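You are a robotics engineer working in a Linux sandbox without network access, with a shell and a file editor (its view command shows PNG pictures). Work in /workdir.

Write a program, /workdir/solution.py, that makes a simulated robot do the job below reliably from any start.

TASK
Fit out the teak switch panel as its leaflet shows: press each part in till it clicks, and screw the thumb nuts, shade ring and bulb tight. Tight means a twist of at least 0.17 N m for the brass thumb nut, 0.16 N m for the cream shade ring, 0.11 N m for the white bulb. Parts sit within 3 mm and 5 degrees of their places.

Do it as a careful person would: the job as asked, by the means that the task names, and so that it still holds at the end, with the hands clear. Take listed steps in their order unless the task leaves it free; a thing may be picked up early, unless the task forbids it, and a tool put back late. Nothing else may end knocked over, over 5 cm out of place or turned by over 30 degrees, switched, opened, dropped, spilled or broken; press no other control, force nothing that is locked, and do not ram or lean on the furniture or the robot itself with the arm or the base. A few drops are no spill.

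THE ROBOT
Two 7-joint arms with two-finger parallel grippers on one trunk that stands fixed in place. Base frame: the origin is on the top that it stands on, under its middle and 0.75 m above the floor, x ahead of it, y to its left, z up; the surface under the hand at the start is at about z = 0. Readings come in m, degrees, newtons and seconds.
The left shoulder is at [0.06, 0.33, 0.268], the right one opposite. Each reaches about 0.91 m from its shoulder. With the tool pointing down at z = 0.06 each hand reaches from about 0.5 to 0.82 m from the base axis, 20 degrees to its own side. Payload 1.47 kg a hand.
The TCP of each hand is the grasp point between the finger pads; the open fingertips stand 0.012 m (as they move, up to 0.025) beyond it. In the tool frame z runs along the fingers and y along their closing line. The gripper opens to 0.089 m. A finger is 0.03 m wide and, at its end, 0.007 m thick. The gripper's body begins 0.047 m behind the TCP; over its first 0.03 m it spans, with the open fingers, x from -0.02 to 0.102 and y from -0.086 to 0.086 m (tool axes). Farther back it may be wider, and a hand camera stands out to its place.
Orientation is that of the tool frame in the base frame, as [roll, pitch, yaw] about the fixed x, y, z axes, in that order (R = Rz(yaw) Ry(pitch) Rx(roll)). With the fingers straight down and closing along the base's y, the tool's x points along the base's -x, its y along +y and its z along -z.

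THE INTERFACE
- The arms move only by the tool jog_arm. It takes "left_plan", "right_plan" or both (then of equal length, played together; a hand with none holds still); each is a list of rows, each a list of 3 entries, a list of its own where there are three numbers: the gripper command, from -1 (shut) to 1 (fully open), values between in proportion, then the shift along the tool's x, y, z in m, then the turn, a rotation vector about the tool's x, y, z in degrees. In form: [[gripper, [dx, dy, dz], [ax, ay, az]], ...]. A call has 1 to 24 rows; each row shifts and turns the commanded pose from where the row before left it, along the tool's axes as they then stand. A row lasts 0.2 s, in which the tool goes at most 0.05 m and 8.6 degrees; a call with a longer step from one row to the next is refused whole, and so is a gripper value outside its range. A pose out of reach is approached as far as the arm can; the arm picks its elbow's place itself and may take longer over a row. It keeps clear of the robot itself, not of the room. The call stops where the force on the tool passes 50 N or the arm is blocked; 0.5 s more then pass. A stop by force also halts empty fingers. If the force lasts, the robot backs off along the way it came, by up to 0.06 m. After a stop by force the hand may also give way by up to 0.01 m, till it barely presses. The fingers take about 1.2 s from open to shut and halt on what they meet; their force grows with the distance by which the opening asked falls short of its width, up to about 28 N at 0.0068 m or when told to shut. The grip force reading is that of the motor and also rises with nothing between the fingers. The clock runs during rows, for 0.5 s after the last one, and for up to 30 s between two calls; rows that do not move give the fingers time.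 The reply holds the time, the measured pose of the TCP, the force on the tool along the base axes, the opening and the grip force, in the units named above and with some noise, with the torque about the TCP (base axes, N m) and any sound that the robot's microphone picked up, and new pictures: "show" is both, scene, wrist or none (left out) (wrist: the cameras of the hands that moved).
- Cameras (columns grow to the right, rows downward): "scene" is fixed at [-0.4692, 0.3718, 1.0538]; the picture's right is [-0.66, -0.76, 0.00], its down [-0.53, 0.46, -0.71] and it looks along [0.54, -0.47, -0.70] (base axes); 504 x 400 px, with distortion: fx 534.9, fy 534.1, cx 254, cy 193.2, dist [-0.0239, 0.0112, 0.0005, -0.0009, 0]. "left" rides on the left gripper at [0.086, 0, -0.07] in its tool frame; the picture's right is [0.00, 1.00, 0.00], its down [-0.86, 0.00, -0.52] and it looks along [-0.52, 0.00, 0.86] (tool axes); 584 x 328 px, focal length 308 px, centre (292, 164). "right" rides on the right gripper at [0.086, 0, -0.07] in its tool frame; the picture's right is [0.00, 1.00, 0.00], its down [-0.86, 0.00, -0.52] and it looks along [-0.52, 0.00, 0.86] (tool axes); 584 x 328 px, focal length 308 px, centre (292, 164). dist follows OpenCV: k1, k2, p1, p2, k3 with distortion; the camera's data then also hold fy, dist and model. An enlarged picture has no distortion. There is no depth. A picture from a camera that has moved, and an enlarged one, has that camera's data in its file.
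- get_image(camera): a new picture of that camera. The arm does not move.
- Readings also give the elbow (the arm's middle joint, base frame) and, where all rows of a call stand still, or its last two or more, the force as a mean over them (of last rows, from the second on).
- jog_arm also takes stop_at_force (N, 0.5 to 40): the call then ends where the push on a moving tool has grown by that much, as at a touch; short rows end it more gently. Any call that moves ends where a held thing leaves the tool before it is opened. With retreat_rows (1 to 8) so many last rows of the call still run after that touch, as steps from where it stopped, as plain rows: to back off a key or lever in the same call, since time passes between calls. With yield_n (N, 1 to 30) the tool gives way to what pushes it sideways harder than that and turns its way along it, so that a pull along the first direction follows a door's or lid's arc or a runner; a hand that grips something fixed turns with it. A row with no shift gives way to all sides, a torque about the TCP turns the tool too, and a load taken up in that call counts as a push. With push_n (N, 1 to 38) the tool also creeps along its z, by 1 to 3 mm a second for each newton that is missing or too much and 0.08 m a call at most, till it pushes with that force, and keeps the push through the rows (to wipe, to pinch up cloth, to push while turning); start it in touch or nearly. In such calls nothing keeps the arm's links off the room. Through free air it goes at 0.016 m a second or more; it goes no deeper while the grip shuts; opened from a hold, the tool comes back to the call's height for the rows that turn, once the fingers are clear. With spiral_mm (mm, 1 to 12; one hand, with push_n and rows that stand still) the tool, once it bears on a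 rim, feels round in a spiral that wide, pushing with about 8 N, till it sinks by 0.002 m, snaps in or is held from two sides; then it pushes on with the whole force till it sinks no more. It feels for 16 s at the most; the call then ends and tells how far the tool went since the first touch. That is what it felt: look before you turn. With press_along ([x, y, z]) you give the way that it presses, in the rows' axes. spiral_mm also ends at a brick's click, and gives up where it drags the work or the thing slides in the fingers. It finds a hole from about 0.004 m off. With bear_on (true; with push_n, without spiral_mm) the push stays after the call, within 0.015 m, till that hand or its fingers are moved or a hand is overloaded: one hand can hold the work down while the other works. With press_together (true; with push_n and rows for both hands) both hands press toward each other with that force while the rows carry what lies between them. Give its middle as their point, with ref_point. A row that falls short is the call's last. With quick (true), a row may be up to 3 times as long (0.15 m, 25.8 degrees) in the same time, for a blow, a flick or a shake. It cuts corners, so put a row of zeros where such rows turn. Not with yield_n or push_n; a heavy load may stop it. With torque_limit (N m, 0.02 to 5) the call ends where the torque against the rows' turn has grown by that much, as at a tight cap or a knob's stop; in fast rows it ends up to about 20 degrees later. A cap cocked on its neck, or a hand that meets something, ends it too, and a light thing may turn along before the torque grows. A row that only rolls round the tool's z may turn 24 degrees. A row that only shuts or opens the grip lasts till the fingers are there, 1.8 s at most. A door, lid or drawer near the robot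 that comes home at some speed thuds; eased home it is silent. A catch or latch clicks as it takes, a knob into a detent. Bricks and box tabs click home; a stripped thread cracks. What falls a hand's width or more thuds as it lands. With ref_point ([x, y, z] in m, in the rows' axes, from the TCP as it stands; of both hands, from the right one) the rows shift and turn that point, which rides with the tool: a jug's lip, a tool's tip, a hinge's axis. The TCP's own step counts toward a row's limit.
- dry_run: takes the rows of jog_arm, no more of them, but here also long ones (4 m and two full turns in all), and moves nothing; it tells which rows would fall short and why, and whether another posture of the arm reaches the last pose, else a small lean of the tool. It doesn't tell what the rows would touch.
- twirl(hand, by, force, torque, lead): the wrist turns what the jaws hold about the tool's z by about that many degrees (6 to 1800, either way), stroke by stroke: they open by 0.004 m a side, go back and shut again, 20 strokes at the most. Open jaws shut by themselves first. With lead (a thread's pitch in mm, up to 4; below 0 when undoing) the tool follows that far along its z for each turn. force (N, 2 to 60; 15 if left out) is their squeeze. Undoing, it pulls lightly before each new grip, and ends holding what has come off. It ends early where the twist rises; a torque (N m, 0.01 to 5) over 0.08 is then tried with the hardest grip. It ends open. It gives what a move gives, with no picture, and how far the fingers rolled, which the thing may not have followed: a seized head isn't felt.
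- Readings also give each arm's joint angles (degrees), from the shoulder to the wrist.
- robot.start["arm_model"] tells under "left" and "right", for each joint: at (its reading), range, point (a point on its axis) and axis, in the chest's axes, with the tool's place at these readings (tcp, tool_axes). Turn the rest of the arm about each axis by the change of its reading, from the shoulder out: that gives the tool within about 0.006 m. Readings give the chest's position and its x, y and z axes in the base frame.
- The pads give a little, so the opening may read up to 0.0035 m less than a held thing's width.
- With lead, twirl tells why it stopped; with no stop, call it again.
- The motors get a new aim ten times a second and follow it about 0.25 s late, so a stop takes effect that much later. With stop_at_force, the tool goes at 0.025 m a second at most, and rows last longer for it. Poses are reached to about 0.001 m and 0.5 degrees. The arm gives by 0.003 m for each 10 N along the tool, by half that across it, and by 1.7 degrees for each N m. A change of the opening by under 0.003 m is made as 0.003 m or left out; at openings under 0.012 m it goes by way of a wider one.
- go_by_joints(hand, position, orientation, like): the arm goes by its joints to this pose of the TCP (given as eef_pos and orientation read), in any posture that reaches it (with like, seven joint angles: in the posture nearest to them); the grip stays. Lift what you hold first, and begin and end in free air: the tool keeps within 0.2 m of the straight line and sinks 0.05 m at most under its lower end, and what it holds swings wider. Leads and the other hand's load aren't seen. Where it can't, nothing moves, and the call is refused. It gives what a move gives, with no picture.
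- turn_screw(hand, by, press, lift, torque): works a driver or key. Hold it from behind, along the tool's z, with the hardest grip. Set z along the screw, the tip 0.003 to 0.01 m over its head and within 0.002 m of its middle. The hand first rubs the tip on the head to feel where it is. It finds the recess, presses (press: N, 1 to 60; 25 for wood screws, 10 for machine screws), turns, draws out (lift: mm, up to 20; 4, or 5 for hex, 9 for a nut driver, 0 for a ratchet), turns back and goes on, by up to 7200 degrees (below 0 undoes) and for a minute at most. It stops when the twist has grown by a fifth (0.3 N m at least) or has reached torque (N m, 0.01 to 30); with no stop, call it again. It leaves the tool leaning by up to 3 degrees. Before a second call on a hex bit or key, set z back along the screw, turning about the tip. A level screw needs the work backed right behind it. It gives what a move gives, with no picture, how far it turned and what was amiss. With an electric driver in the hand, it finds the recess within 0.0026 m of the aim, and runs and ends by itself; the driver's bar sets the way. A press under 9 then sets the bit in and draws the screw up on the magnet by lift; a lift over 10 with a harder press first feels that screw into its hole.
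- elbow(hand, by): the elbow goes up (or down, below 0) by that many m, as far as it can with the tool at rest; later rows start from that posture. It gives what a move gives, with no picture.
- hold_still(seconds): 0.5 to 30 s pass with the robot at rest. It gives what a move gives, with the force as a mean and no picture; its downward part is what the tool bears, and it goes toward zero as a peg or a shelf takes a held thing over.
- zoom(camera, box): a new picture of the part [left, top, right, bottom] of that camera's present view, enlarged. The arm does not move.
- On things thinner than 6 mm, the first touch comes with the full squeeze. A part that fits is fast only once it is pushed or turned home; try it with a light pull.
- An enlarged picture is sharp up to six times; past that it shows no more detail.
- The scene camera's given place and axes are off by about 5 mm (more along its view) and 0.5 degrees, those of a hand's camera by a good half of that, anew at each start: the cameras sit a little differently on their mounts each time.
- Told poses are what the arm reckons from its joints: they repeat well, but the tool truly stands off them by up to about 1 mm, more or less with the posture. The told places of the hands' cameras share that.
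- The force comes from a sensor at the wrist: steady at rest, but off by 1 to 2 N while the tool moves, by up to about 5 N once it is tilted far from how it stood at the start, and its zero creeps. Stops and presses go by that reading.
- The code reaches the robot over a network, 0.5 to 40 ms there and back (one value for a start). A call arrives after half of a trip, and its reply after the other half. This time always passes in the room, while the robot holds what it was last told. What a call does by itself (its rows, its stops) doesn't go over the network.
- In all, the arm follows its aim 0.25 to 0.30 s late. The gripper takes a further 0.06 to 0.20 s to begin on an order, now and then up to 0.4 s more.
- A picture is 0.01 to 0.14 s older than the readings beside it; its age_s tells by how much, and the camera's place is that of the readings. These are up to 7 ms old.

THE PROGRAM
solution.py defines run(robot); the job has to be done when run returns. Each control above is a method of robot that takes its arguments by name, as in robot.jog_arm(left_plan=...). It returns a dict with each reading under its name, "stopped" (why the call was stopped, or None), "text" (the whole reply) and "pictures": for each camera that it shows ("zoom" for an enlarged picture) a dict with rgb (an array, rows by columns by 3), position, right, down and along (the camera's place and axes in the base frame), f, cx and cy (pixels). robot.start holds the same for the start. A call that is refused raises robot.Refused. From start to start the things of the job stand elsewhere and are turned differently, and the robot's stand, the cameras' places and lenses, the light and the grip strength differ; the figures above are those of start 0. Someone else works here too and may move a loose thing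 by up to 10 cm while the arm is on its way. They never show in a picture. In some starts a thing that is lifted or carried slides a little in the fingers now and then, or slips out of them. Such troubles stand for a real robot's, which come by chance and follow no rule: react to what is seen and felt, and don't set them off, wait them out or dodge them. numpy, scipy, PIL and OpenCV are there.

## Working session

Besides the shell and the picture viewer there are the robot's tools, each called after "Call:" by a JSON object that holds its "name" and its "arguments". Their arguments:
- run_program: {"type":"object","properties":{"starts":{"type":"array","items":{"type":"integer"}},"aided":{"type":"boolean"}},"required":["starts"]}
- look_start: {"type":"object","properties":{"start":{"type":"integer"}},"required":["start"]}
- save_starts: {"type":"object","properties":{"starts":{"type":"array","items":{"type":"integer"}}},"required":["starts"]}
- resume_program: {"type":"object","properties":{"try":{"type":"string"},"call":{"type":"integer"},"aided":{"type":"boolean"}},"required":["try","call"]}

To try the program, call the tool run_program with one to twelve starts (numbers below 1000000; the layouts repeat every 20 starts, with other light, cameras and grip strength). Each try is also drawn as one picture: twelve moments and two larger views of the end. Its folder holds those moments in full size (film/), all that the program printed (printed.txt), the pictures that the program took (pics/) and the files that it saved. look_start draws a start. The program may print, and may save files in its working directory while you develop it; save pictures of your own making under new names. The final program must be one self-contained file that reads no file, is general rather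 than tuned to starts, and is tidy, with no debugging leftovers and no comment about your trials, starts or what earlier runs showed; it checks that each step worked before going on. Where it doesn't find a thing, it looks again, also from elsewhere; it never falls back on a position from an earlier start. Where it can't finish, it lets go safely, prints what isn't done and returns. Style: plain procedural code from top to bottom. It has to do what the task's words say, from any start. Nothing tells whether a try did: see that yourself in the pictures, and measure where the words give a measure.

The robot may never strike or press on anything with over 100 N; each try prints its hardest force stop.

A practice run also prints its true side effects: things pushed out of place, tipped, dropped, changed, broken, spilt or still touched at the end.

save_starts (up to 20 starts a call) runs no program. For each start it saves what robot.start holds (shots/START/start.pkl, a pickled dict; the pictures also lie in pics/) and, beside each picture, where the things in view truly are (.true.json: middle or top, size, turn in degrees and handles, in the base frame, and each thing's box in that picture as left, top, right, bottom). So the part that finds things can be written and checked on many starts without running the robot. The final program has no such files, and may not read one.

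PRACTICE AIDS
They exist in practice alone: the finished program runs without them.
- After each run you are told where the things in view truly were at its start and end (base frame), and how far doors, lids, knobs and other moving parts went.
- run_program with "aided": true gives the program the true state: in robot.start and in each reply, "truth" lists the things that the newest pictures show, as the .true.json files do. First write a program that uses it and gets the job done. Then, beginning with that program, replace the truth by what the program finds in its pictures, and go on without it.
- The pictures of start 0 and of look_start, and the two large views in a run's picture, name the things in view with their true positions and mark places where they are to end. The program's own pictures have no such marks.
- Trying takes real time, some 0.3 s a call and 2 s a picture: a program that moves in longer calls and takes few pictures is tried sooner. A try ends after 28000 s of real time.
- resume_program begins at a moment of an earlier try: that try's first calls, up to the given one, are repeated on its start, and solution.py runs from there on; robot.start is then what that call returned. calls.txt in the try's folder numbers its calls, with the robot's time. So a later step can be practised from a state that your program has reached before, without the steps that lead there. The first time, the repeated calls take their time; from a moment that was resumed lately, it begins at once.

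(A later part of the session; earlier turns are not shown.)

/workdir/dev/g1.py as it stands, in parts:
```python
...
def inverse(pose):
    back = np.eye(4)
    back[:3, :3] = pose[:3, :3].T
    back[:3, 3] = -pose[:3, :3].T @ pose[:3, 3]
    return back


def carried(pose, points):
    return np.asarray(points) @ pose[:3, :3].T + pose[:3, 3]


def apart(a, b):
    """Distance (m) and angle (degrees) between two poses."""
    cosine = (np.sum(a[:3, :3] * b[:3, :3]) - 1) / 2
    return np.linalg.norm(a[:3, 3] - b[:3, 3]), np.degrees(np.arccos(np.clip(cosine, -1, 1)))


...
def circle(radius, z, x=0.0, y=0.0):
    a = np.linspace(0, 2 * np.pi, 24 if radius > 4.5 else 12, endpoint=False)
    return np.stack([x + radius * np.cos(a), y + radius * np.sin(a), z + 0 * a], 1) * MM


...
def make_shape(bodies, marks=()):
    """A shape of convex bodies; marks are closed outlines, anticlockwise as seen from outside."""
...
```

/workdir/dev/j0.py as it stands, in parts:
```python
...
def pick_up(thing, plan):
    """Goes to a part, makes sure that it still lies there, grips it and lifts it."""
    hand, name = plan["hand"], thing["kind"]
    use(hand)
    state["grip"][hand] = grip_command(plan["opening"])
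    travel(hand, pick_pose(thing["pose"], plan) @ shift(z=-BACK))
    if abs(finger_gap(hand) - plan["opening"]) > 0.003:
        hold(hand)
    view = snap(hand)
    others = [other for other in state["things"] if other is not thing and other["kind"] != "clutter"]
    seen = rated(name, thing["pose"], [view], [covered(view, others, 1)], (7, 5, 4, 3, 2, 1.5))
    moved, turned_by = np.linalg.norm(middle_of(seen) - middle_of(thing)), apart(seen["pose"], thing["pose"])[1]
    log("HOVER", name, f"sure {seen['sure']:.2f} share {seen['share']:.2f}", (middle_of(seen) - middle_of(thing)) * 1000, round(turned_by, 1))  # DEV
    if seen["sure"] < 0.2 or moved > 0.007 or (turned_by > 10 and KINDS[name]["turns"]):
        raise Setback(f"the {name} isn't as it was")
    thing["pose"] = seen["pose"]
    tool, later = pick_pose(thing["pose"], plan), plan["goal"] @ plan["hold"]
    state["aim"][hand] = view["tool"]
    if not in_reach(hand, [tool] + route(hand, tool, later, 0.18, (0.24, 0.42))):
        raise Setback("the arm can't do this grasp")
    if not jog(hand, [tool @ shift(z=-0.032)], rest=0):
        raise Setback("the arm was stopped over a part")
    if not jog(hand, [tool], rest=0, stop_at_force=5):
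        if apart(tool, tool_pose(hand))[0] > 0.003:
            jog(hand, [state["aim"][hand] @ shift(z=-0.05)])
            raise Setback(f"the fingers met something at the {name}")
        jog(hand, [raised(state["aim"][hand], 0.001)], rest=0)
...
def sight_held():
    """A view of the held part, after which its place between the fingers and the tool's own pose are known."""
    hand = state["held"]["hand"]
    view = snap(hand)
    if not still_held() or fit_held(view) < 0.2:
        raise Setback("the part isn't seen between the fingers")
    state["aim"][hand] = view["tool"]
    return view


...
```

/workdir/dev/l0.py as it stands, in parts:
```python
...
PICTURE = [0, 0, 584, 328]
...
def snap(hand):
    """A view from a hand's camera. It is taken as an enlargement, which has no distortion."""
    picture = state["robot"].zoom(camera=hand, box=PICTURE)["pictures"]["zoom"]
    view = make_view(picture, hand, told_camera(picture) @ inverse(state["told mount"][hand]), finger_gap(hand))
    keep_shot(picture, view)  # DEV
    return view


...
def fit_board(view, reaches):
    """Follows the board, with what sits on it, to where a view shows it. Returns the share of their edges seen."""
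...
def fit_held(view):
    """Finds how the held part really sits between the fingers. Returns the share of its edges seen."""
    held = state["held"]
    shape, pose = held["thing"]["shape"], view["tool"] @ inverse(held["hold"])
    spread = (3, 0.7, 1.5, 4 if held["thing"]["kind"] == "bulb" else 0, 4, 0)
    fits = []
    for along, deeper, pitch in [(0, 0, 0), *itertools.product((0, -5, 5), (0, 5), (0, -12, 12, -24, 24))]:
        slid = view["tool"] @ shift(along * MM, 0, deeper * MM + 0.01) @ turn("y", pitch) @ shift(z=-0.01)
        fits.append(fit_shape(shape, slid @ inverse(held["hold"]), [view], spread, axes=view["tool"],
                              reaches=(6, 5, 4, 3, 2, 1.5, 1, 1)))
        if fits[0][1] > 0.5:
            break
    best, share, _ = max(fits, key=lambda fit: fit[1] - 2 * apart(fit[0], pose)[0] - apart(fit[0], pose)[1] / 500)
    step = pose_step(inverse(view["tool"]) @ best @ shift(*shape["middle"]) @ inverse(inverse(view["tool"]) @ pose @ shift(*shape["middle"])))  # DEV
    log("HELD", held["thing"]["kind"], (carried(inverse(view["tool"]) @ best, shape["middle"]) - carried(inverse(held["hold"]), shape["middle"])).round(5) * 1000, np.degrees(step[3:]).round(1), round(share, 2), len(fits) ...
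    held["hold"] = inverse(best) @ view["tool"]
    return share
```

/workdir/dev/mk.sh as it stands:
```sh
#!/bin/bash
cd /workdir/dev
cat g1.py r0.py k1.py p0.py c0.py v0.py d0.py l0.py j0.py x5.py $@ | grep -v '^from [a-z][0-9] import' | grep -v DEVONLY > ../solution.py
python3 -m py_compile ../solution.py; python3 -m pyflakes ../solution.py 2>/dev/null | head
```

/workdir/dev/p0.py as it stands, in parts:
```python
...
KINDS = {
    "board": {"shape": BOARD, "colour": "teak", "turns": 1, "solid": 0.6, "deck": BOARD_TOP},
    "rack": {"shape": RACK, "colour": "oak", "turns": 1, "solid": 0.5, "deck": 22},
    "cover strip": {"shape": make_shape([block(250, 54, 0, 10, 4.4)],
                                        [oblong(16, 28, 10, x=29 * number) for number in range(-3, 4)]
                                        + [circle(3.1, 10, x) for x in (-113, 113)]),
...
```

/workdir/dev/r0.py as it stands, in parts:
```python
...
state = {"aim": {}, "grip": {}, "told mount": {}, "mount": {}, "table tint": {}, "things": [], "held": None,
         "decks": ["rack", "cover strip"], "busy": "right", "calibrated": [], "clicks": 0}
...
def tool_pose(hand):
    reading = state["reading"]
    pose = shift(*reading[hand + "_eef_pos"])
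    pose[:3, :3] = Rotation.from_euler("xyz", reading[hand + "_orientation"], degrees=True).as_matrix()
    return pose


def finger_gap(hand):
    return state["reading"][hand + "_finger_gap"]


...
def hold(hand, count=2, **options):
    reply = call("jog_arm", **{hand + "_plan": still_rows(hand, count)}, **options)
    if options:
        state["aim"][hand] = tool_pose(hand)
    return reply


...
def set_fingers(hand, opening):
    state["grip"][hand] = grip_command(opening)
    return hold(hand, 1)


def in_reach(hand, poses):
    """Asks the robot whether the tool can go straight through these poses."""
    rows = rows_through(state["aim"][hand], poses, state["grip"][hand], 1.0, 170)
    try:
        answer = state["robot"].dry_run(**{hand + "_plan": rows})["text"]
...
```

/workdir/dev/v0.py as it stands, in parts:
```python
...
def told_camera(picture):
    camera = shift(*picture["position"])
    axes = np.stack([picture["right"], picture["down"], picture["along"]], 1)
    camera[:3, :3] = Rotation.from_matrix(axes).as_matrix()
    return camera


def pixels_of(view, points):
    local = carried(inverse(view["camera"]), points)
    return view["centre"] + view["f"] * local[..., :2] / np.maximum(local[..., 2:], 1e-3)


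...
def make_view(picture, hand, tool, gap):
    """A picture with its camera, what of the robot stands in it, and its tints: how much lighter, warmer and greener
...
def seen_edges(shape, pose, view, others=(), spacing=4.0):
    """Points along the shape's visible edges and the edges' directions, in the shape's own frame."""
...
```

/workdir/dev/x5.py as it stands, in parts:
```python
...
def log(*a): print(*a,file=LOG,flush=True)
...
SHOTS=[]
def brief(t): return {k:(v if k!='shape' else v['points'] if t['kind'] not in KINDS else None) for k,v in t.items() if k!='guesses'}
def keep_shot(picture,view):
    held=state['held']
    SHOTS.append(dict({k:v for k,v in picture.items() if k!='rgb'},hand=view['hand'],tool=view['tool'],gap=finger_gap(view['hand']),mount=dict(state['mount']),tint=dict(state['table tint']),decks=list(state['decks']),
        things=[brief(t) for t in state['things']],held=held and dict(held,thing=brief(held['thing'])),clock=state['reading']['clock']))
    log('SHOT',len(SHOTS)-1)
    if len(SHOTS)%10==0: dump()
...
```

View /workdir/runs/021_start0/film.png

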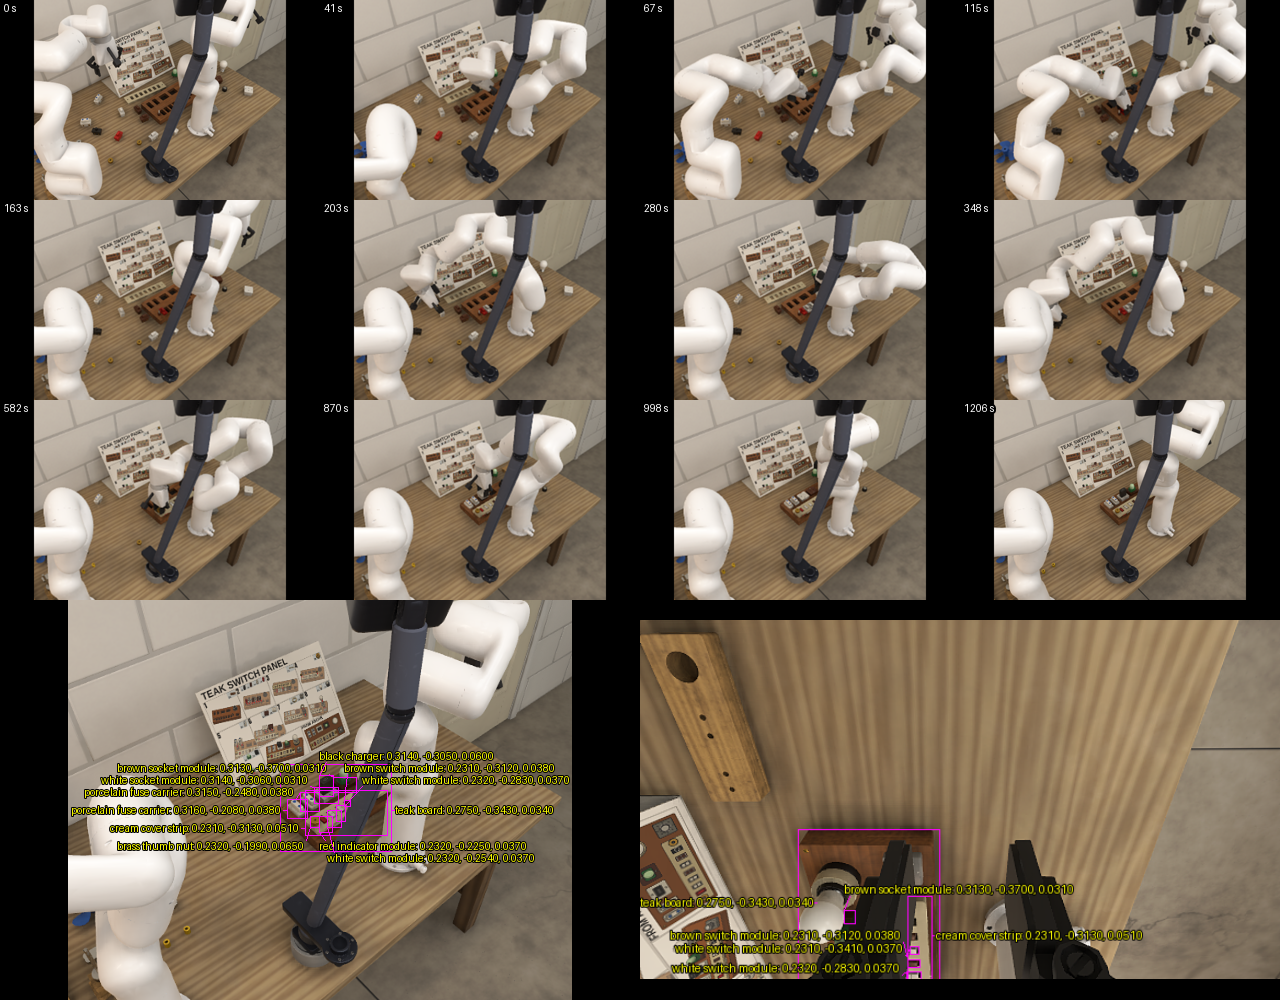

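```bash
cd /workdir/dev; ls ../runs/021_start1/pics | head -5; cat > rec.py <<'E'
import pickle,glob,sys,os
import numpy as np
from PIL import Image
np.set_printoptions(precision=3,suppress=True,linewidth=200,legacy='1.25')
import g1
import j0
from j0 import *
def verbose():
    import l0,d0,c0,r0
    for m in (j0,l0,d0,c0,r0): m.log=print
def unbrief(t):
    t=dict(t)
    t['shape']=KINDS[t['kind']]['shape'] if t['kind'] in KINDS else make_shape([t['shape']])
    t['guesses']=[t]
    return t
_c={}
def shots(run):
    if run not in _c:
        d=glob.glob(f'/workdir/runs/{run}')[0]
        _c[run]=(*pickle.load(open(d+'/shots.pkl','rb')),sorted(glob.glob(d+'/pics/*_zoom.png'),key=lambda p:int(os.path.basename(p).split('_')[0])))
    return _c[run]
def load(run,n):
    S,ex,files=shots(run); sh=S[n]
    state.update({k:v for k,v in ex.items()})
    state['mount']=dict(sh['mount']); state['table tint']=dict(sh['tint']); state['decks']=list(sh['decks'])
    state['things']=[unbrief(t) for t in sh['things']]
    state['held']=sh['held'] and dict(sh['held'],thing=unbrief(sh['held']['thing']))
    state['busy']=sh['hand']
    pic=dict(sh,rgb=np.array(Image.open(files[n]).convert('RGB')))
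    return make_view(pic,sh['hand'],sh['tool'],sh['gap'])
def draw(img,view,shape,pose,colour,k,others=()):
    p,d=seen_edges(shape,pose,view,others,spacing=3)
    for u,v in pixels_of(view,carried(pose,p)): cv2.circle(img,(int((u+.5)*k),int((v+.5)*k)),1,colour,-1)
def picture(view,k=2,things=True,held=True,extra=()):
    img=cv2.resize(view['rgb'],None,fx=k,fy=k,interpolation=cv2.INTER_CUBIC)
    hid=list(view['robot'])
    h=state['held']
    if h: hid.append((h['thing']['shape'],view['tool']@inverse(h['hold'])))
    if things:
        for t in state['things']: draw(img,view,t['shape'],t['pose'],(0,255,255) if 'seat' in t else (255,255,0),k,hid+[(o['shape'],o['pose']) for o in state['things'] if o is not t and o['kind'] in KINDS])
    if h and held: draw(img,view,h['thing']['shape'],view['tool']@inverse(h['hold']),(255,0,255),k,view['robot'])
    for sh,po,c in extra: draw(img,view,sh,po,c,k,view['robot'])
    return img
def save(imgs,cols=2,name='/workdir/tmp/o.png'):
    h=max(i.shape[0] for i in imgs); w=max(i.shape[1] for i in imgs)
    imgs=[np.pad(i,((0,h-i.shape[0]),(0,w-i.shape[1]),(0,0))) for i in imgs]
    while len(imgs)%cols: imgs.append(imgs[0]*0)
    Image.fromarray(np.vstack([np.hstack(imgs[i:i+cols]) for i in range(0,len(imgs),cols)])).save(name)
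if __name__=='__main__':
    mode,run=sys.argv[1:3]; verbose(); out=[]
    for n in map(int,sys.argv[3:]):
        v=load(run,n)
        k=v['rgb'].shape[1]/584
        if 'f' in mode:
            if state['held']: fit_held(v)
            fit_board(v,(8,6,5,4,3,2,1.5,1))
        z=2/k if 'c' in mode else 1.1/k
        img=picture(v,z,things='r' not in mode,held='r' not in mode)
        if 'c' in mode: img=img[220:656,334:834]
        out.append(img)
    save(out,min(len(out),3 if 'c' in mode else 2))
E
OMP_NUM_THREADS=1 python3 rec.py fc 021_start1 149 150 153 154 155 156
```

```text
000_left.json
000_left.png
000_right.json
000_right.png
000_scene.json
HELD knob [0.94 1.3  0.59] [-0.   0.3 -0. ] 0.66 1
BOARD [-0.78  0.09  0.15] 0.77
HELD knob [ 0.02  0.14 -0.03] [ 0.  -0.7 -0. ] 0.69 1
BOARD [ 1.55 -0.75 -0.18] 0.95
HELD knob [-4.44  0.48  5.01] [-0.  1. -0.] 0.58 31
BOARD [-0.42 -0.02  0.11] 0.72
HELD knob [ 0.53  0.18 -0.37] [-0.   0.6 -0. ] 0.63 1
BOARD [ 0.08 -0.02 -0.18] 0.68
BOARD [ 0.03  0.13 -0.06] 0.68
BOARD [ 1.09  0.17 -0.06] 0.8
```

View /workdir/tmp/o.png

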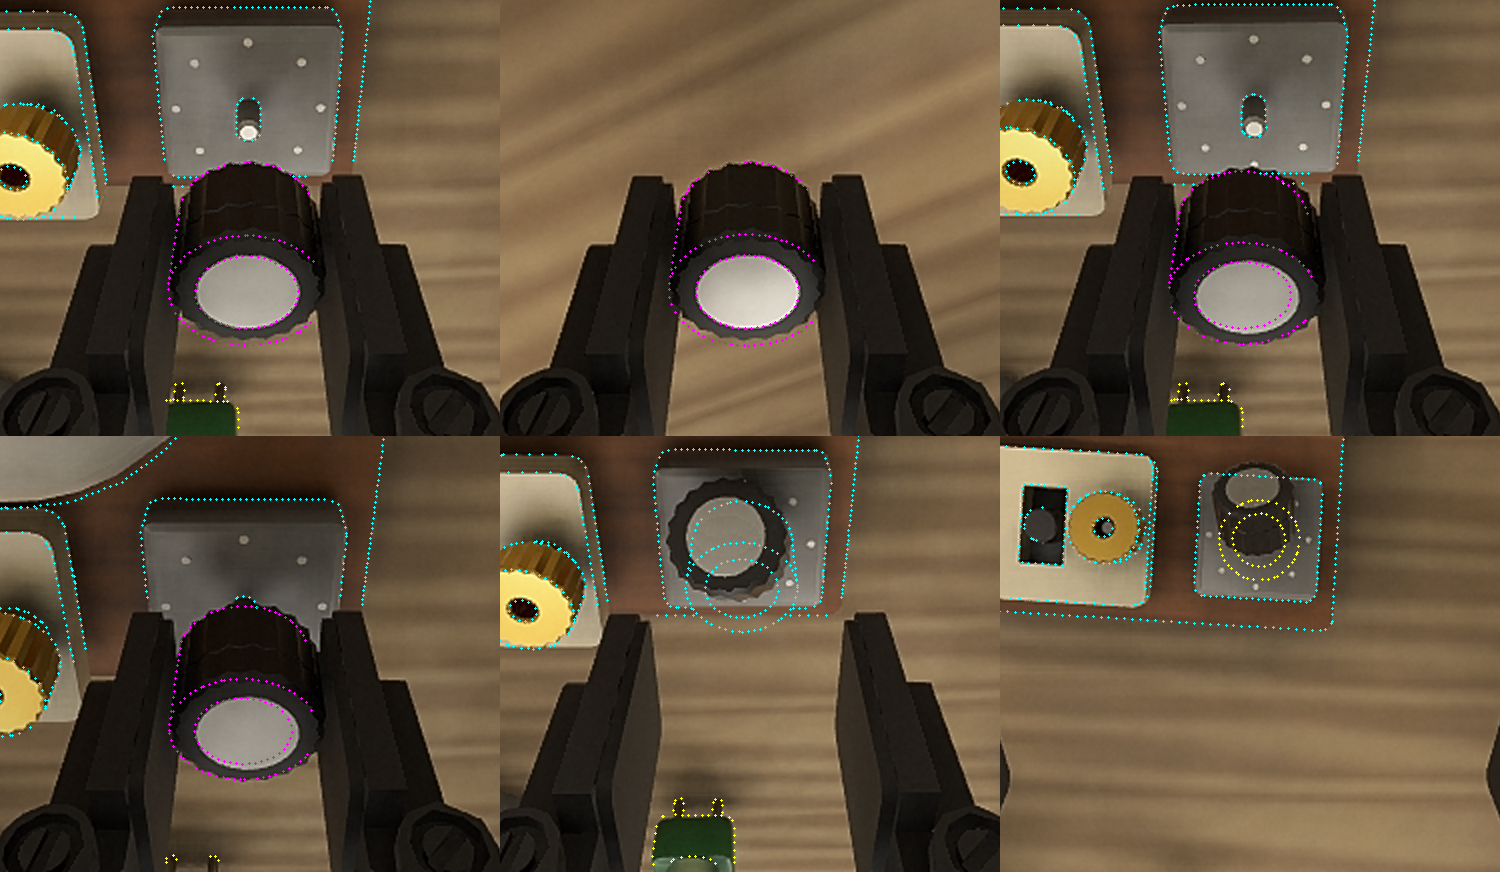

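```bash
cd /workdir/dev; python3 - <<'E'
import re
def sub(f,a,b,n=1):
    s=open(f).read(); assert s.count(a)>=1,(f,a); open(f,'w').write(s.replace(a,b) if n==0 else s.replace(a,b,n))
sub('l0.py','''    picture = state["robot"].zoom(camera=hand, box=PICTURE)["pictures"]["zoom"]
    view = make_view(picture, hand, told_camera(picture) @ inverse(state["told mount"][hand]), finger_gap(hand))
    keep_shot(picture, view)  # DEV
    return view
''','''    hold(hand, 1)
    state["aim"][hand] = tool_pose(hand)
    reply = state["robot"].zoom(camera=hand, box=PICTURE)
    view = make_view(reply["pictures"]["zoom"], hand, tool_pose(hand), finger_gap(hand))
    keep_shot(reply, view)  # DEV
    return view
''')
sub('j0.py','''    state["aim"][hand] = view["tool"]
    if not in_reach''','''    if not in_reach''')
sub('j0.py','''    state["aim"][hand] = view["tool"]
    return view''','''    return view''')
sub('j0.py','''    if abs(finger_gap(hand) - plan["opening"]) > 0.003:
        hold(hand)
''','')
sub('x5.py','''def keep_shot(picture,view):
    held=state['held']
''','''def keep_shot(reply,view):
    held=state['held']; picture=dict(reply['pictures']['zoom'],truth=reply.get('truth'))
    if not SHOTS: log('KEYS',list(reply))
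''')
sub('l0.py','''    best, share, _ = max(fits, key=lambda fit: fit[1] - 2 * apart(fit[0], pose)[0] - apart(fit[0], pose)[1] / 500)''','''    best, share, _ = max(fits, key=lambda fit: fit[1] - 15 * apart(fit[0], pose)[0] - apart(fit[0], pose)[1] / 300)''')
E
./mk.sh
```

```text
(no output)
```

Call:
{"name": "run_program", "arguments": {"starts": [1,2,3,4,5,6,7,8,9,10], "aided": true}}

```text
start 1: the program ran to its end; ended at 1474 s after 865 calls; force stops 0; side effects: none; picture: runs/022_start1/film.png
truly, at the start (base frame, m): teak board middle [0.263, -0.019, 0.034], turned -92.0 degrees; cream cover strip middle [0.411, -0.073, 0.005], turned -81.0 degrees; red indicator module middle [0.177, 0.194, 0.022], turned -161.0 degrees; white switch module middle [0.452, 0.372, 0.022], turned -123.0 degrees; white switch module middle [0.094, -0.012, 0.022], turned 26.0 degrees; brown switch module middle [0.314, 0.236, 0.022], turned 90.0 degrees; white switch module middle [0.293, 0.288, 0.022], turned -94.0 degrees; brown switch module middle [0.427, 0.265, 0.022], turned 94.0 degrees; black bell push module middle [0.179, 0.265, 0.022], turned 110.0 degrees; brass thumb nut middle [0.387, 0.329, 0.009], turned -172.0 degrees; brass thumb nut middle [0.448, 0.19, 0.009], turned 56.0 degrees; porcelain fuse carrier middle [0.267, 0.389, 0.022], turned 140.0 degrees; porcelain fuse carrier middle [0.185, 0.444, 0.022], turned -68.0 degrees; white socket module middle [0.256, -0.399, 0.015], turned 162.0 degrees; brown socket module middle [0.126, -0.103, 0.015], turned 20.0 degrees; black charger middle [0.514, -0.314, 0.011], turned 165.0 degrees
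truly, at the end (base frame, m): teak board middle [0.261, -0.019, 0.034], turned -93.0 degrees; cream cover strip middle [0.219, 0.013, 0.051], turned -93.0 degrees; red indicator module middle [0.223, 0.1, 0.037], turned 87.0 degrees; white switch module middle [0.22, 0.042, 0.037], turned 87.0 degrees; white switch module middle [0.217, -0.016, 0.038], turned -93.0 degrees; brown switch module middle [0.216, -0.045, 0.038], turned 87.0 degrees; white switch module middle [0.221, 0.071, 0.037], turned -93.0 degrees; brown switch module middle [0.218, 0.013, 0.038], turned 87.0 degrees; black bell push module middle [0.214, -0.074, 0.038], turned 87.0 degrees; brass thumb nut middle [0.213, -0.1, 0.065], turned 70.0 degrees; brass thumb nut middle [0.224, 0.126, 0.065], turned -97.0 degrees; porcelain fuse carrier middle [0.306, 0.113, 0.038], turned 87.0 degrees; porcelain fuse carrier middle [0.305, 0.073, 0.038], turned 87.0 degrees; white socket module middle [0.301, 0.017, 0.031], turned -93.0 degrees; brown socket module middle [0.298, -0.047, 0.031], turned -93.0 degrees; black charger middle [0.301, 0.017, 0.06], turned -93.0 degrees
red module: the fingers didn't get the red module
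shade ring: the arm was stopped on its way
All parts are fitted.

start 2: the program ran to its end; ended at 476 s after 447 calls; force stops 0; side effects: none; picture: runs/022_start2/film.png
truly, at the start (base frame, m): teak board middle [0.275, -0.25, 0.034], turned -90.0 degrees; cream cover strip middle [0.415, -0.13, 0.005], turned -83.0 degrees; red indicator module middle [0.33, 0.23, 0.022], turned -88.0 degrees; white switch module middle [0.289, 0.018, 0.022], turned -6.0 degrees; white switch module middle [0.326, 0.145, 0.022], turned -46.0 degrees; brown switch module middle [0.142, 0.119, 0.022], turned 45.0 degrees; white switch module middle [0.176, 0.052, 0.022], turned 175.0 degrees; brown switch module middle [0.13, -0.202, 0.022], turned -91.0 degrees; black bell push module middle [0.031, 0.149, 0.022], turned 29.0 degrees; brass thumb nut middle [0.237, 0.056, 0.009], turned 38.0 degrees; brass thumb nut middle [0.41, 0.045, 0.009], turned 171.0 degrees; porcelain fuse carrier middle [0.5, 0.107, 0.022], turned 90.0 degrees; porcelain fuse carrier middle [0.148, -0.058, 0.022], turned -5.0 degrees; white socket module middle [0.283, -0.568, 0.015], turned -38.0 degrees; brown socket module middle [0.32, -0.657, 0.015], turned 118.0 degrees; green night light middle [0.416, -0.336, 0.031], turned 65.0 degrees
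truly, at the end (base frame, m): teak board middle [0.275, -0.25, 0.034], turned -90.0 degrees; cream cover strip middle [0.415, -0.13, 0.005], turned -83.0 degrees; red indicator module middle [0.231, -0.134, 0.038], turned -90.0 degrees; white switch module middle [0.231, -0.163, 0.038], turned -90.0 degrees; white switch module middle [0.231, -0.249, 0.037], turned -90.0 degrees; brown switch module middle [0.231, -0.278, 0.037], turned 90.0 degrees; white switch module middle [0.231, -0.192, 0.038], turned 90.0 degrees; brown switch module middle [0.231, -0.22, 0.037], turned -90.0 degrees; black bell push module middle [0.031, 0.149, 0.022], turned 29.0 degrees; brass thumb nut middle [0.237, 0.056, 0.009], turned 38.0 degrees; brass thumb nut middle [0.41, 0.045, 0.009], turned 171.0 degrees; porcelain fuse carrier middle [0.5, 0.107, 0.022], turned 90.0 degrees; porcelain fuse carrier middle [0.148, -0.058, 0.022], turned -5.0 degrees; white socket module middle [0.283, -0.568, 0.015], turned -38.0 degrees; brown socket module middle [0.32, -0.657, 0.015], turned 118.0 degrees; black charger middle [0.191, -0.584, 0.011], turned 87.0 degrees
bell module: there is no way for the arm
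bell module: there is no way for the arm
bell module: the arm can't do this grasp
bell module: no hand can look there
bell module: no hand can look there
bell module: no hand can look there
bell module: no hand can look there
bell module: no hand can look there
bell module: no hand can look there
Not done: bell module, cover strip, thumb nut, thumb nut, fuse carrier, fuse carrier, white socket, brown socket, shade ring, regulator, bulb, knob, charger, night light

start 3: the program ran to its end; ended at 549 s after 417 calls; force stops 0; side effects: none; picture: runs/022_start3/film.png
truly, at the start (base frame, m): teak board middle [0.277, -0.449, 0.034], turned -92.0 degrees; cream cover strip middle [0.42, -0.401, 0.005], turned -92.0 degrees; red indicator module middle [0.167, -0.163, 0.022], turned 153.0 degrees; white switch module middle [0.439, -0.057, 0.022], turned 154.0 degrees; brown switch module middle [0.201, -0.01, 0.022], turned 88.0 degrees; brown switch module middle [0.543, -0.199, 0.022], turned -14.0 degrees; black bell push module middle [0.176, -0.088, 0.022], turned -54.0 degrees; brass thumb nut middle [0.112, -0.476, 0.009], turned 154.0 degrees; porcelain fuse carrier middle [0.363, -0.226, 0.022], turned -39.0 degrees; white socket module middle [0.27, -0.698, 0.015], turned 80.0 degrees; brown socket module middle [0.351, -0.767, 0.015], turned -173.0 degrees; black charger middle [0.412, -0.566, 0.011], turned 79.0 degrees; green night light middle [0.146, -0.562, 0.031], turned 23.0 degrees; grey regulator module middle [0.112, -0.817, 0.021], turned -124.0 degrees; black regulator knob middle [0.101, -0.634, 0.01], turned 111.0 degrees; cream shade ring middle [0.264, -0.84, 0.008], turned -3.0 degrees
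truly, at the end (base frame, m): teak board middle [0.277, -0.449, 0.034], turned -92.0 degrees; cream cover strip middle [0.42, -0.401, 0.005], turned -92.0 degrees; red indicator module middle [0.167, -0.163, 0.022], turned 153.0 degrees; white switch module middle [0.234, -0.389, 0.038], turned 88.0 degrees; white switch module middle [0.235, -0.36, 0.037], turned -92.0 degrees; brown switch module middle [0.233, -0.418, 0.037], turned -92.0 degrees; white switch module middle [0.233, -0.447, 0.037], turned 88.0 degrees; brown switch module middle [0.232, -0.477, 0.038], turned 88.0 degrees; black bell push module middle [0.231, -0.506, 0.038], turned 88.0 degrees; brass thumb nut middle [0.112, -0.476, 0.009], turned 154.0 degrees; brass thumb nut middle [0.272, -0.22, 0.009], turned -10.0 degrees; porcelain fuse carrier middle [0.346, -0.058, 0.022], turned -66.0 degrees; white socket module middle [0.27, -0.698, 0.015], turned 80.0 degrees; brown socket module middle [0.351, -0.767, 0.015], turned -173.0 degrees; black charger middle [0.412, -0.566, 0.011], turned 79.0 degrees; green night light middle [0.146, -0.562, 0.031], turned 23.0 degrees
red module: the arm can't do this grasp
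red module: the arm can't do this grasp
red module: the arm can't do this grasp
red module: the arm can't do this grasp
red module: the arm can't do this grasp
red module: the arm can't do this grasp
red module: the arm can't do this grasp
red module: the arm was stopped on its way
red module: the arm was stopped on its way
Not done: red module, cover strip, thumb nut, thumb nut, fuse carrier, fuse carrier, white socket, brown socket, shade ring, regulator, bulb, knob, charger, night light

start 4: the program ran to its end; ended at 424 s after 319 calls; force stops 3, the hardest at 73 N; side effects: none; picture: runs/022_start4/film.png
truly, at the start (base frame, m): teak board middle [0.269, -0.022, 0.034], turned -92.0 degrees; cream cover strip middle [0.44, -0.02, 0.005], turned -92.0 degrees; white switch module middle [0.534, 0.204, 0.022], turned 76.0 degrees; brown switch module middle [0.262, 0.212, 0.022], turned 105.0 degrees; white switch module middle [0.188, 0.185, 0.022], turned -67.0 degrees; brown switch module middle [0.176, 0.33, 0.022], turned 171.0 degrees; black bell push module middle [0.338, 0.303, 0.022], turned -75.0 degrees; brass thumb nut middle [0.395, 0.16, 0.009], turned -43.0 degrees; brass thumb nut middle [0.418, 0.235, 0.009], turned -38.0 degrees; porcelain fuse carrier middle [0.167, 0.413, 0.022], turned -121.0 degrees; porcelain fuse carrier middle [0.244, 0.281, 0.022], turned 30.0 degrees; white socket module middle [0.29, -0.451, 0.015], turned -140.0 degrees; brown socket module middle [0.23, -0.307, 0.015], turned -38.0 degrees; black charger middle [0.071, -0.223, 0.011], turned -156.0 degrees; green night light middle [0.46, -0.214, 0.013], turned -28.0 degrees; grey regulator module middle [0.338, -0.261, 0.021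], turned 138.0 degrees
truly, at the end (base frame, m): teak board middle [0.269, -0.023, 0.034], turned -92.0 degrees; cream cover strip middle [0.44, -0.02, 0.005], turned -92.0 degrees; white switch module middle [0.227, 0.038, 0.037], turned -93.0 degrees; white switch module middle [0.228, 0.067, 0.037], turned -93.0 degrees; brown switch module middle [0.223, -0.049, 0.038], turned 88.0 degrees; white switch module middle [0.224, -0.02, 0.037], turned -92.0 degrees; brown switch module middle [0.226, 0.009, 0.037], turned 88.0 degrees; black bell push module middle [0.222, -0.078, 0.037], turned -92.0 degrees; brass thumb nut middle [0.395, 0.16, 0.009], turned -43.0 degrees; brass thumb nut middle [0.418, 0.235, 0.009], turned -38.0 degrees; porcelain fuse carrier middle [0.167, 0.413, 0.022], turned -121.0 degrees; porcelain fuse carrier middle [0.244, 0.281, 0.022], turned 30.0 degrees; white socket module middle [0.29, -0.451, 0.015], turned -140.0 degrees; brown socket module middle [0.23, -0.307, 0.015], turned -38.0 degrees; green night light middle [0.46, -0.214, 0.013], turned -28.0 degrees; grey regulator module middle [0.338, -0.261, 0.021], turned 138.0 degrees
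red module: no hand can look there
red module: no hand can look there
red module: no hand can look there
red module: no hand can look there
red module: no hand can look there
red module: no hand can look there
red module: no hand can look there
red module: no hand can look there
red module: no hand can look there
white module: the fingers didn't get the white module
Not done: red module, cover strip, thumb nut, thumb nut, fuse carrier, fuse carrier, white socket, brown socket, shade ring, regulator, bulb, knob, charger, night light

start 5: the program ran to its end; ended at 1409 s after 862 calls; force stops 0; side effects: none; picture: runs/022_start5/film.png
truly, at the start (base frame, m): teak board middle [0.275, -0.35, 0.034], turned -90.0 degrees; cream cover strip middle [0.42, -0.318, 0.005], turned -90.0 degrees; white switch module middle [0.179, 0.104, 0.022], turned 50.0 degrees; white switch module middle [0.073, -0.179, 0.022], turned 101.0 degrees; brown switch module middle [0.124, -0.025, 0.022], turned -113.0 degrees; brown switch module middle [0.344, -0.147, 0.022], turned 100.0 degrees; black bell push module middle [0.461, 0.021, 0.022], turned 176.0 degrees; brass thumb nut middle [0.039, -0.131, 0.009], turned -167.0 degrees; brass thumb nut middle [0.483, -0.059, 0.009], turned 152.0 degrees; porcelain fuse carrier middle [0.361, -0.014, 0.022], turned 72.0 degrees; porcelain fuse carrier middle [0.261, -0.065, 0.022], turned 52.0 degrees; white socket module middle [0.104, -0.566, 0.015], turned 22.0 degrees; brown socket module middle [0.141, -0.46, 0.015], turned 150.0 degrees; black charger middle [0.28, -0.681, 0.011], turned 70.0 degrees; green night light middle [0.481, -0.645, 0.031], turned 72.0 degrees; grey regulator module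 middle [0.17, -0.695, 0.021], turned -117.0 degrees
truly, at the end (base frame, m): teak board middle [0.282, -0.348, 0.034], turned -92.0 degrees; cream cover strip middle [0.239, -0.316, 0.051], turned 87.0 degrees; red indicator module middle [0.243, -0.229, 0.038], turned 87.0 degrees; white switch module middle [0.24, -0.287, 0.037], turned 88.0 degrees; white switch module middle [0.238, -0.345, 0.037], turned -92.0 degrees; brown switch module middle [0.236, -0.374, 0.038], turned 88.0 degrees; white switch module middle [0.241, -0.258, 0.037], turned 88.0 degrees; brown switch module middle [0.239, -0.316, 0.037], turned 88.0 degrees; black bell push module middle [0.235, -0.403, 0.038], turned 88.0 degrees; brass thumb nut middle [0.234, -0.429, 0.065], turned 104.0 degrees; brass thumb nut middle [0.243, -0.203, 0.065], turned 127.0 degrees; porcelain fuse carrier middle [0.326, -0.215, 0.038], turned 88.0 degrees; porcelain fuse carrier middle [0.325, -0.255, 0.038], turned -92.0 degrees; white socket module middle [0.322, -0.312, 0.031], turned -93.0 degrees; brown socket module middle [0.319, -0.376, 0.031], turned 87.0 degrees; black charger middle [0.322, -0.312, 0.06], turned -93.0 degrees
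thumb nut: the arm can't do this grasp
thumb nut: there is no way for the arm
thumb nut: the arm was stopped on its way
All parts are fitted.

start 6: the program ran to its end; ended at 1057 s after 811 calls; force stops 0; side effects: none; picture: runs/022_start6/film.png
truly, at the start (base frame, m): teak board middle [0.257, -0.239, 0.034], turned -87.0 degrees; cream cover strip middle [0.397, -0.239, 0.005], turned -94.0 degrees; red indicator module middle [0.256, 0.079, 0.022], turned 20.0 degrees; white switch module middle [0.314, 0.053, 0.022], turned 16.0 degrees; white switch module middle [0.417, 0.11, 0.022], turned -164.0 degrees; brown switch module middle [0.073, -0.111, 0.022], turned -17.0 degrees; white switch module middle [0.342, 0.128, 0.022], turned 101.0 degrees; brown switch module middle [0.102, 0.207, 0.022], turned 37.0 degrees; brass thumb nut middle [0.406, 0.047, 0.009], turned 21.0 degrees; brass thumb nut middle [0.307, -0.033, 0.009], turned -107.0 degrees; porcelain fuse carrier middle [0.042, 0.097, 0.022], turned -99.0 degrees; porcelain fuse carrier middle [0.18, 0.012, 0.022], turned -114.0 degrees; white socket module middle [0.502, -0.631, 0.015], turned -157.0 degrees; brown socket module middle [0.082, -0.231, 0.015], turned -123.0 degrees; black charger middle [0.312, -0.53, 0.011], turned 157.0 degrees; green night light middle [0.395, -0.411, 0.031], turned 158.0 degrees
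truly, at the end (base frame, m): teak board middle [0.258, -0.241, 0.034], turned -87.0 degrees; cream cover strip middle [0.212, -0.212, 0.051], turned -88.0 degrees; red indicator module middle [0.208, -0.126, 0.037], turned -88.0 degrees; white switch module middle [0.209, -0.155, 0.037], turned -88.0 degrees; white switch module middle [0.211, -0.184, 0.037], turned 92.0 degrees; brown switch module middle [0.212, -0.213, 0.037], turned -88.0 degrees; white switch module middle [0.213, -0.242, 0.037], turned -88.0 degrees; brown switch module middle [0.215, -0.271, 0.038], turned 92.0 degrees; black bell push module middle [0.216, -0.299, 0.038], turned -88.0 degrees; brass thumb nut middle [0.211, -0.627, 0.009], turned -127.0 degrees; brass thumb nut middle [0.207, -0.1, 0.065], turned -138.0 degrees; porcelain fuse carrier middle [0.042, 0.097, 0.022], turned -99.0 degrees; porcelain fuse carrier middle [0.18, 0.012, 0.022], turned -114.0 degrees; white socket module middle [0.502, -0.631, 0.015], turned -157.0 degrees; brown socket module middle [0.082, -0.231, 0.015], turned -123.0 degrees; black charger middle [0.312, -0.53, 0.011], turned 157.0 degrees
brown module: the arm can't do this grasp
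white module: the arm can't do this grasp
white module: the arm can't do this grasp
white module: the arm can't do this grasp
white module: the arm can't do this grasp
white module: the arm can't do this grasp
white module: the arm can't do this grasp
white module: the arm was stopped on its way
thumb nut: the part has slid too far for its seat
thumb nut: the part has slid too far for its seat
thumb nut: the part has slid too far for its seat
thumb nut: the part has slid too far for its seat
thumb nut: the part has slid too far for its seat
thumb nut: the part has slid too far for its seat
thumb nut: the part has slid too far for its seat
thumb nut: the part has slid too far for its seat
thumb nut: the part has slid too far for its seat
Not done: thumb nut, fuse carrier, fuse carrier, white socket, brown socket, shade ring, regulator, bulb, knob, charger, night light

start 7: the program ran to its end; ended at 830 s after 688 calls; force stops 0; side effects: none; picture: runs/022_start7/film.png
truly, at the start (base frame, m): teak board middle [0.281, -0.246, 0.034], turned -91.0 degrees; cream cover strip middle [0.439, -0.241, 0.005], turned -88.0 degrees; red indicator module middle [0.248, 0.205, 0.022], turned 151.0 degrees; white switch module middle [0.341, 0.167, 0.022], turned 38.0 degrees; white switch module middle [0.291, 0.021, 0.022], turned -4.0 degrees; brown switch module middle [0.126, 0.143, 0.022], turned 99.0 degrees; white switch module middle [0.074, -0.062, 0.022], turned 116.0 degrees; brown switch module middle [0.101, 0.037, 0.022], turned -87.0 degrees; black bell push module middle [0.289, 0.098, 0.022], turned 162.0 degrees; brass thumb nut middle [0.19, 0.004, 0.009], turned -45.0 degrees; brass thumb nut middle [0.371, 0.017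, 0.009], turned 66.0 degrees; porcelain fuse carrier middle [0.522, 0.056, 0.022], turned -21.0 degrees; porcelain fuse carrier middle [0.547, 0.14, 0.022], turned 137.0 degrees; white socket module middle [0.345, -0.526, 0.015], turned 63.0 degrees; brown socket module middle [0.359, -0.667, 0.015], turned 119.0 degrees; black charger middle [0.423, -0.415, 0.011], turned 119.0 degrees
truly, at the end (base frame, m): teak board middle [0.282, -0.248, 0.034], turned -91.0 degrees; cream cover strip middle [0.439, -0.241, 0.005], turned -88.0 degrees; red indicator module middle [0.239, -0.13, 0.037], turned 89.0 degrees; white switch module middle [0.237, -0.246, 0.037], turned -91.0 degrees; white switch module middle [0.238, -0.159, 0.037], turned -91.0 degrees; brown switch module middle [0.237, -0.275, 0.037], turned 89.0 degrees; white switch module middle [0.238, -0.188, 0.037], turned -91.0 degrees; brown switch module middle [0.238, -0.217, 0.037], turned -91.0 degrees; black bell push module middle [0.236, -0.304, 0.038], turned 90.0 degrees; brass thumb nut middle [0.19, 0.004, 0.009], turned -45.0 degrees; brass thumb nut middle [0.371, 0.017, 0.009], turned 66.0 degrees; porcelain fuse carrier middle [0.522, 0.056, 0.022], turned -21.0 degrees; porcelain fuse carrier middle [0.547, 0.14, 0.022], turned 137.0 degrees; white socket module middle [0.345, -0.526, 0.015], turned 63.0 degrees; brown socket module middle [0.359, -0.667, 0.015], turned 119.0 degrees; black charger middle [0.423, -0.415, 0.011], turned 119.0 degrees
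white module: there is no way for the arm
white module: there is no way for the arm
white module: the arm was stopped on its way
white module: there is no way for the arm
white module: there is no way for the arm
white module: there is no way for the arm
brown module: the brown module didn't click
brown module: the arm can't do this grasp
brown module: the arm was stopped on its way
brown module: the arm can't get to the seat
brown module: the arm can't get to the seat
brown module: the arm can't get to the seat
brown module: the arm can't get to the seat
brown module: the arm was stopped on its way
brown module: the arm can't get to the seat
Not done: brown module, cover strip, thumb nut, thumb nut, fuse carrier, fuse carrier, white socket, brown socket, shade ring, regulator, bulb, knob, charger, night light

start 8: the program ran to its end; ended at 526 s after 1487 calls; force stops 1, the hardest at 50 N; side effects: none; picture: runs/022_start8/film.png
truly, at the start (base frame, m): teak board middle [0.285, -0.097, 0.034], turned -91.0 degrees; cream cover strip middle [0.425, -0.07, 0.005], turned -90.0 degrees; red indicator module middle [0.414, 0.21, 0.022], turned -128.0 degrees; white switch module middle [0.237, 0.265, 0.022], turned 158.0 degrees; white switch module middle [0.246, 0.421, 0.022], turned -2.0 degrees; brown switch module middle [0.004, 0.089, 0.022], turned 1.0 degrees; white switch module middle [0.409, 0.315, 0.022], turned -177.0 degrees; brown switch module middle [0.345, 0.354, 0.022], turned 159.0 degrees; brass thumb nut middle [0.511, 0.182, 0.009], turned -16.0 degrees; brass thumb nut middle [0.301, 0.206, 0.009], turned -15.0 degrees; porcelain fuse carrier middle [0.362, 0.116, 0.022], turned -117.0 degrees; porcelain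 fuse carrier middle [0.207, 0.118, 0.022], turned -151.0 degrees; white socket module middle [0.299, -0.474, 0.015], turned 137.0 degrees; black charger middle [0.192, -0.445, 0.011], turned -60.0 degrees; green night light middle [0.413, -0.161, 0.041], turned 122.0 degrees; grey regulator module middle [0.138, -0.162, 0.021], turned 121.0 degrees
truly, at the end (base frame, m): teak board middle [0.285, -0.097, 0.034], turned -91.0 degrees; cream cover strip middle [0.425, -0.07, 0.005], turned -90.0 degrees; red indicator module middle [0.243, 0.021, 0.037], turned 89.0 degrees; white switch module middle [0.242, -0.008, 0.037], turned 89.0 degrees; white switch module middle [0.246, 0.421, 0.022], turned -2.0 degrees; brown switch module middle [0.004, 0.089, 0.022], turned 1.0 degrees; white switch module middle [0.242, -0.037, 0.037], turned 89.0 degrees; brown switch module middle [0.345, 0.354, 0.022], turned 159.0 degrees; black bell push module middle [0.183, 0.343, 0.022], turned -7.0 degrees; brass thumb nut middle [0.511, 0.182, 0.009], turned -16.0 degrees; brass thumb nut middle [0.301, 0.206, 0.009], turned -15.0 degrees; porcelain fuse carrier middle [0.362, 0.116, 0.022], turned -117.0 degrees; porcelain fuse carrier middle [0.207, 0.118, 0.022], turned -151.0 degrees; black charger middle [0.192, -0.445, 0.011], turned -60.0 degrees; green night light middle [0.413, -0.161, 0.041], turned 122.0 degrees; grey regulator module middle [0.138, -0.162, 0.021], turned 121.0 degrees
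brown module: the arm can't do this grasp
brown module: the arm can't do this grasp
brown module: no hand can look there
brown module: no hand can look there
brown module: no hand can look there
brown module: no hand can look there
brown module: no hand can look there
brown module: no hand can look there
brown module: no hand can look there
white module: no hand can look there
white module: no hand can look there
white module: no hand can look there
white module: no hand can look there
white module: no hand can look there
white module: no hand can look there
white module: no hand can look there
white module: no hand can look there
white module: no hand can look there
brown module: no hand can look there
brown module: no hand can look there
brown module: no hand can look there
brown module: no hand can look there
brown module: no hand can look there
brown module: no hand can look there
brown module: no hand can look there
brown module: no hand can look there
brown module: no hand can look there
bell module: no hand can look there
bell module: no hand can look there
bell module: no hand can look there
bell module: no hand can look there
bell module: no hand can look there
bell module: no hand can look there
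bell module: no hand can look there
bell module: no hand can look there
bell module: no hand can look there
Not done: brown module, white module, brown module, bell module, cover strip, thumb nut, thumb nut, fuse carrier, fuse carrier, white socket, brown socket, shade ring, regulator, bulb, knob, charger, night light

start 9: the program ran to its end; ended at 845 s after 689 calls; force stops 0; side effects: none; picture: runs/022_start9/film.png
truly, at the start (base frame, m): teak board middle [0.291, -0.545, 0.034], turned -87.0 degrees; cream cover strip middle [0.432, -0.483, 0.005], turned -89.0 degrees; red indicator module middle [0.012, -0.249, 0.022], turned 170.0 degrees; white switch module middle [0.089, -0.107, 0.022], turned 17.0 degrees; white switch module middle [0.515, -0.242, 0.022], turned -3.0 degrees; brown switch module middle [0.17, -0.366, 0.022], turned -180.0 degrees; white switch module middle [0.451, -0.18, 0.022], turned 158.0 degrees; brown switch module middle [0.249, -0.3, 0.022], turned 18.0 degrees; black bell push module middle [0.362, -0.154, 0.022], turned 10.0 degrees; brass thumb nut middle [0.343, -0.24, 0.009], turned 8.0 degrees; brass thumb nut middle [0.227, -0.21, 0.009], turned -179.0 degrees; porcelain fuse carrier middle [0.025, -0.143, 0.022], turned -88.0 degrees; porcelain fuse carrier middle [0.317, -0.31, 0.022], turned -139.0 degrees; white socket module middle [0.115, -0.566, 0.015], turned 99.0 degrees; brown socket module middle [0.101, -0.807, 0.015], turned -89.0 degrees; black charger middle [0.323, -0.788, 0.011], turned -13.0 degrees
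truly, at the end (base frame, m): teak board middle [0.291, -0.546, 0.034], turned -86.0 degrees; cream cover strip middle [0.432, -0.483, 0.005], turned -89.0 degrees; red indicator module middle [0.012, -0.249, 0.022], turned 170.0 degrees; white switch module middle [0.247, -0.548, 0.037], turned 93.0 degrees; white switch module middle [0.243, -0.49, 0.037], turned -86.0 degrees; brown switch module middle [0.245, -0.518, 0.037], turned 93.0 degrees; white switch module middle [0.242, -0.461, 0.037], turned 93.0 degrees; brown switch module middle [0.249, -0.577, 0.038], turned 94.0 degrees; black bell push module middle [0.251, -0.605, 0.037], turned -86.0 degrees; brass thumb nut middle [0.343, -0.24, 0.009], turned 8.0 degrees; brass thumb nut middle [0.227, -0.21, 0.009], turned -179.0 degrees; porcelain fuse carrier middle [0.025, -0.143, 0.022], turned -88.0 degrees; porcelain fuse carrier middle [0.317, -0.31, 0.022], turned -139.0 degrees; white socket module middle [0.449, -0.258, 0.015], turned 90.0 degrees; brown socket module middle [0.101, -0.807, 0.015], turned -89.0 degrees; black charger middle [0.323, -0.788, 0.011], turned -13.0 degrees
red module: the arm can't do this grasp
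red module: the arm can't do this grasp
red module: the arm can't do this grasp
red module: the arm can't do this grasp
red module: the arm can't do this grasp
red module: the arm can't do this grasp
red module: there is no way for the arm
red module: no hand can look there
red module: no hand can look there
brown module: the fingers didn't get the brown module
brown module: the brown module didn't click
brown module: the arm can't get to the seat
brown module: the arm can't get to the seat
brown module: the arm can't get to the seat
brown module: the arm can't get to the seat
brown module: the arm can't get to the seat
brown module: the arm can't get to the seat
Not done: red module, brown module, cover strip, thumb nut, thumb nut, fuse carrier, fuse carrier, white socket, brown socket, shade ring, regulator, bulb, knob, charger, night light

start 10: the program ran to its end; ended at 1528 s after 927 calls; force stops 0; side effects: fm bush2 was pushed out of place; picture: runs/022_start10/film.png
truly, at the start (base frame, m): teak board middle [0.292, -0.258, 0.034], turned -88.0 degrees; cream cover strip middle [0.425, -0.22, 0.005], turned -90.0 degrees; red indicator module middle [0.363, -0.032, 0.022], turned 115.0 degrees; white switch module middle [0.057, -0.201, 0.022], turned -26.0 degrees; white switch module middle [0.115, -0.011, 0.022], turned -34.0 degrees; brown switch module middle [0.239, 0.117, 0.022], turned -51.0 degrees; white switch module middle [0.192, 0.189, 0.022], turned -50.0 degrees; brown switch module middle [0.111, -0.11, 0.022], turned -36.0 degrees; black bell push module middle [0.381, 0.025, 0.022], turned 63.0 degrees; brass thumb nut middle [0.33, 0.087, 0.009], turned 126.0 degrees; brass thumb nut middle [0.463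, 0.2, 0.009], turned -151.0 degrees; porcelain fuse carrier middle [0.066, 0.162, 0.022], turned 102.0 degrees; porcelain fuse carrier middle [0.293, -0.036, 0.022], turned -75.0 degrees; white socket module middle [0.152, -0.426, 0.015], turned -95.0 degrees; black charger middle [0.433, -0.349, 0.02], turned -32.0 degrees; green night light middle [0.308, -0.473, 0.031], turned -175.0 degrees
truly, at the end (base frame, m): teak board middle [0.315, -0.253, 0.034], turned -81.0 degrees; cream cover strip middle [0.267, -0.23, 0.051], turned -81.0 degrees; red indicator module middle [0.254, -0.144, 0.038], turned 99.0 degrees; white switch module middle [0.271, -0.259, 0.038], turned -81.0 degrees; white switch module middle [0.258, -0.173, 0.037], turned -81.0 degrees; brown switch module middle [0.275, -0.288, 0.037], turned -81.0 degrees; white switch module middle [0.262, -0.202, 0.038], turned -81.0 degrees; brown switch module middle [0.267, -0.23, 0.038], turned -82.0 degrees; black bell push module middle [0.28, -0.316, 0.037], turned 99.0 degrees; brass thumb nut middle [0.283, -0.342, 0.067], turned -89.0 degrees; brass thumb nut middle [0.249, -0.119, 0.065], turned -137.0 degrees; porcelain fuse carrier middle [0.066, 0.162, 0.022], turned 102.0 degrees; porcelain fuse carrier middle [0.293, -0.036, 0.022], turned -75.0 degrees; white socket module middle [0.152, -0.426, 0.015], turned -95.0 degrees; brown socket module middle [0.191, -0.664, 0.015], turned -24.0 degrees; black charger middle [0.308, -0.644, 0.011], turned -93.0 degrees
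white module: no hand can look there
thumb nut: the thumb nut isn't tight on its seat
thumb nut: the arm can't do this grasp
thumb nut: the thumb nut doesn't go in
thumb nut: the thumb nut doesn't go in
thumb nut: the thumb nut doesn't go in
thumb nut: no thumb nut is to be seen
thumb nut: no thumb nut is to be seen
thumb nut: no thumb nut is to be seen
thumb nut: no thumb nut is to be seen
Not done: thumb nut, fuse carrier, fuse carrier, white socket, brown socket, shade ring, regulator, bulb, knob, charger, night light
```

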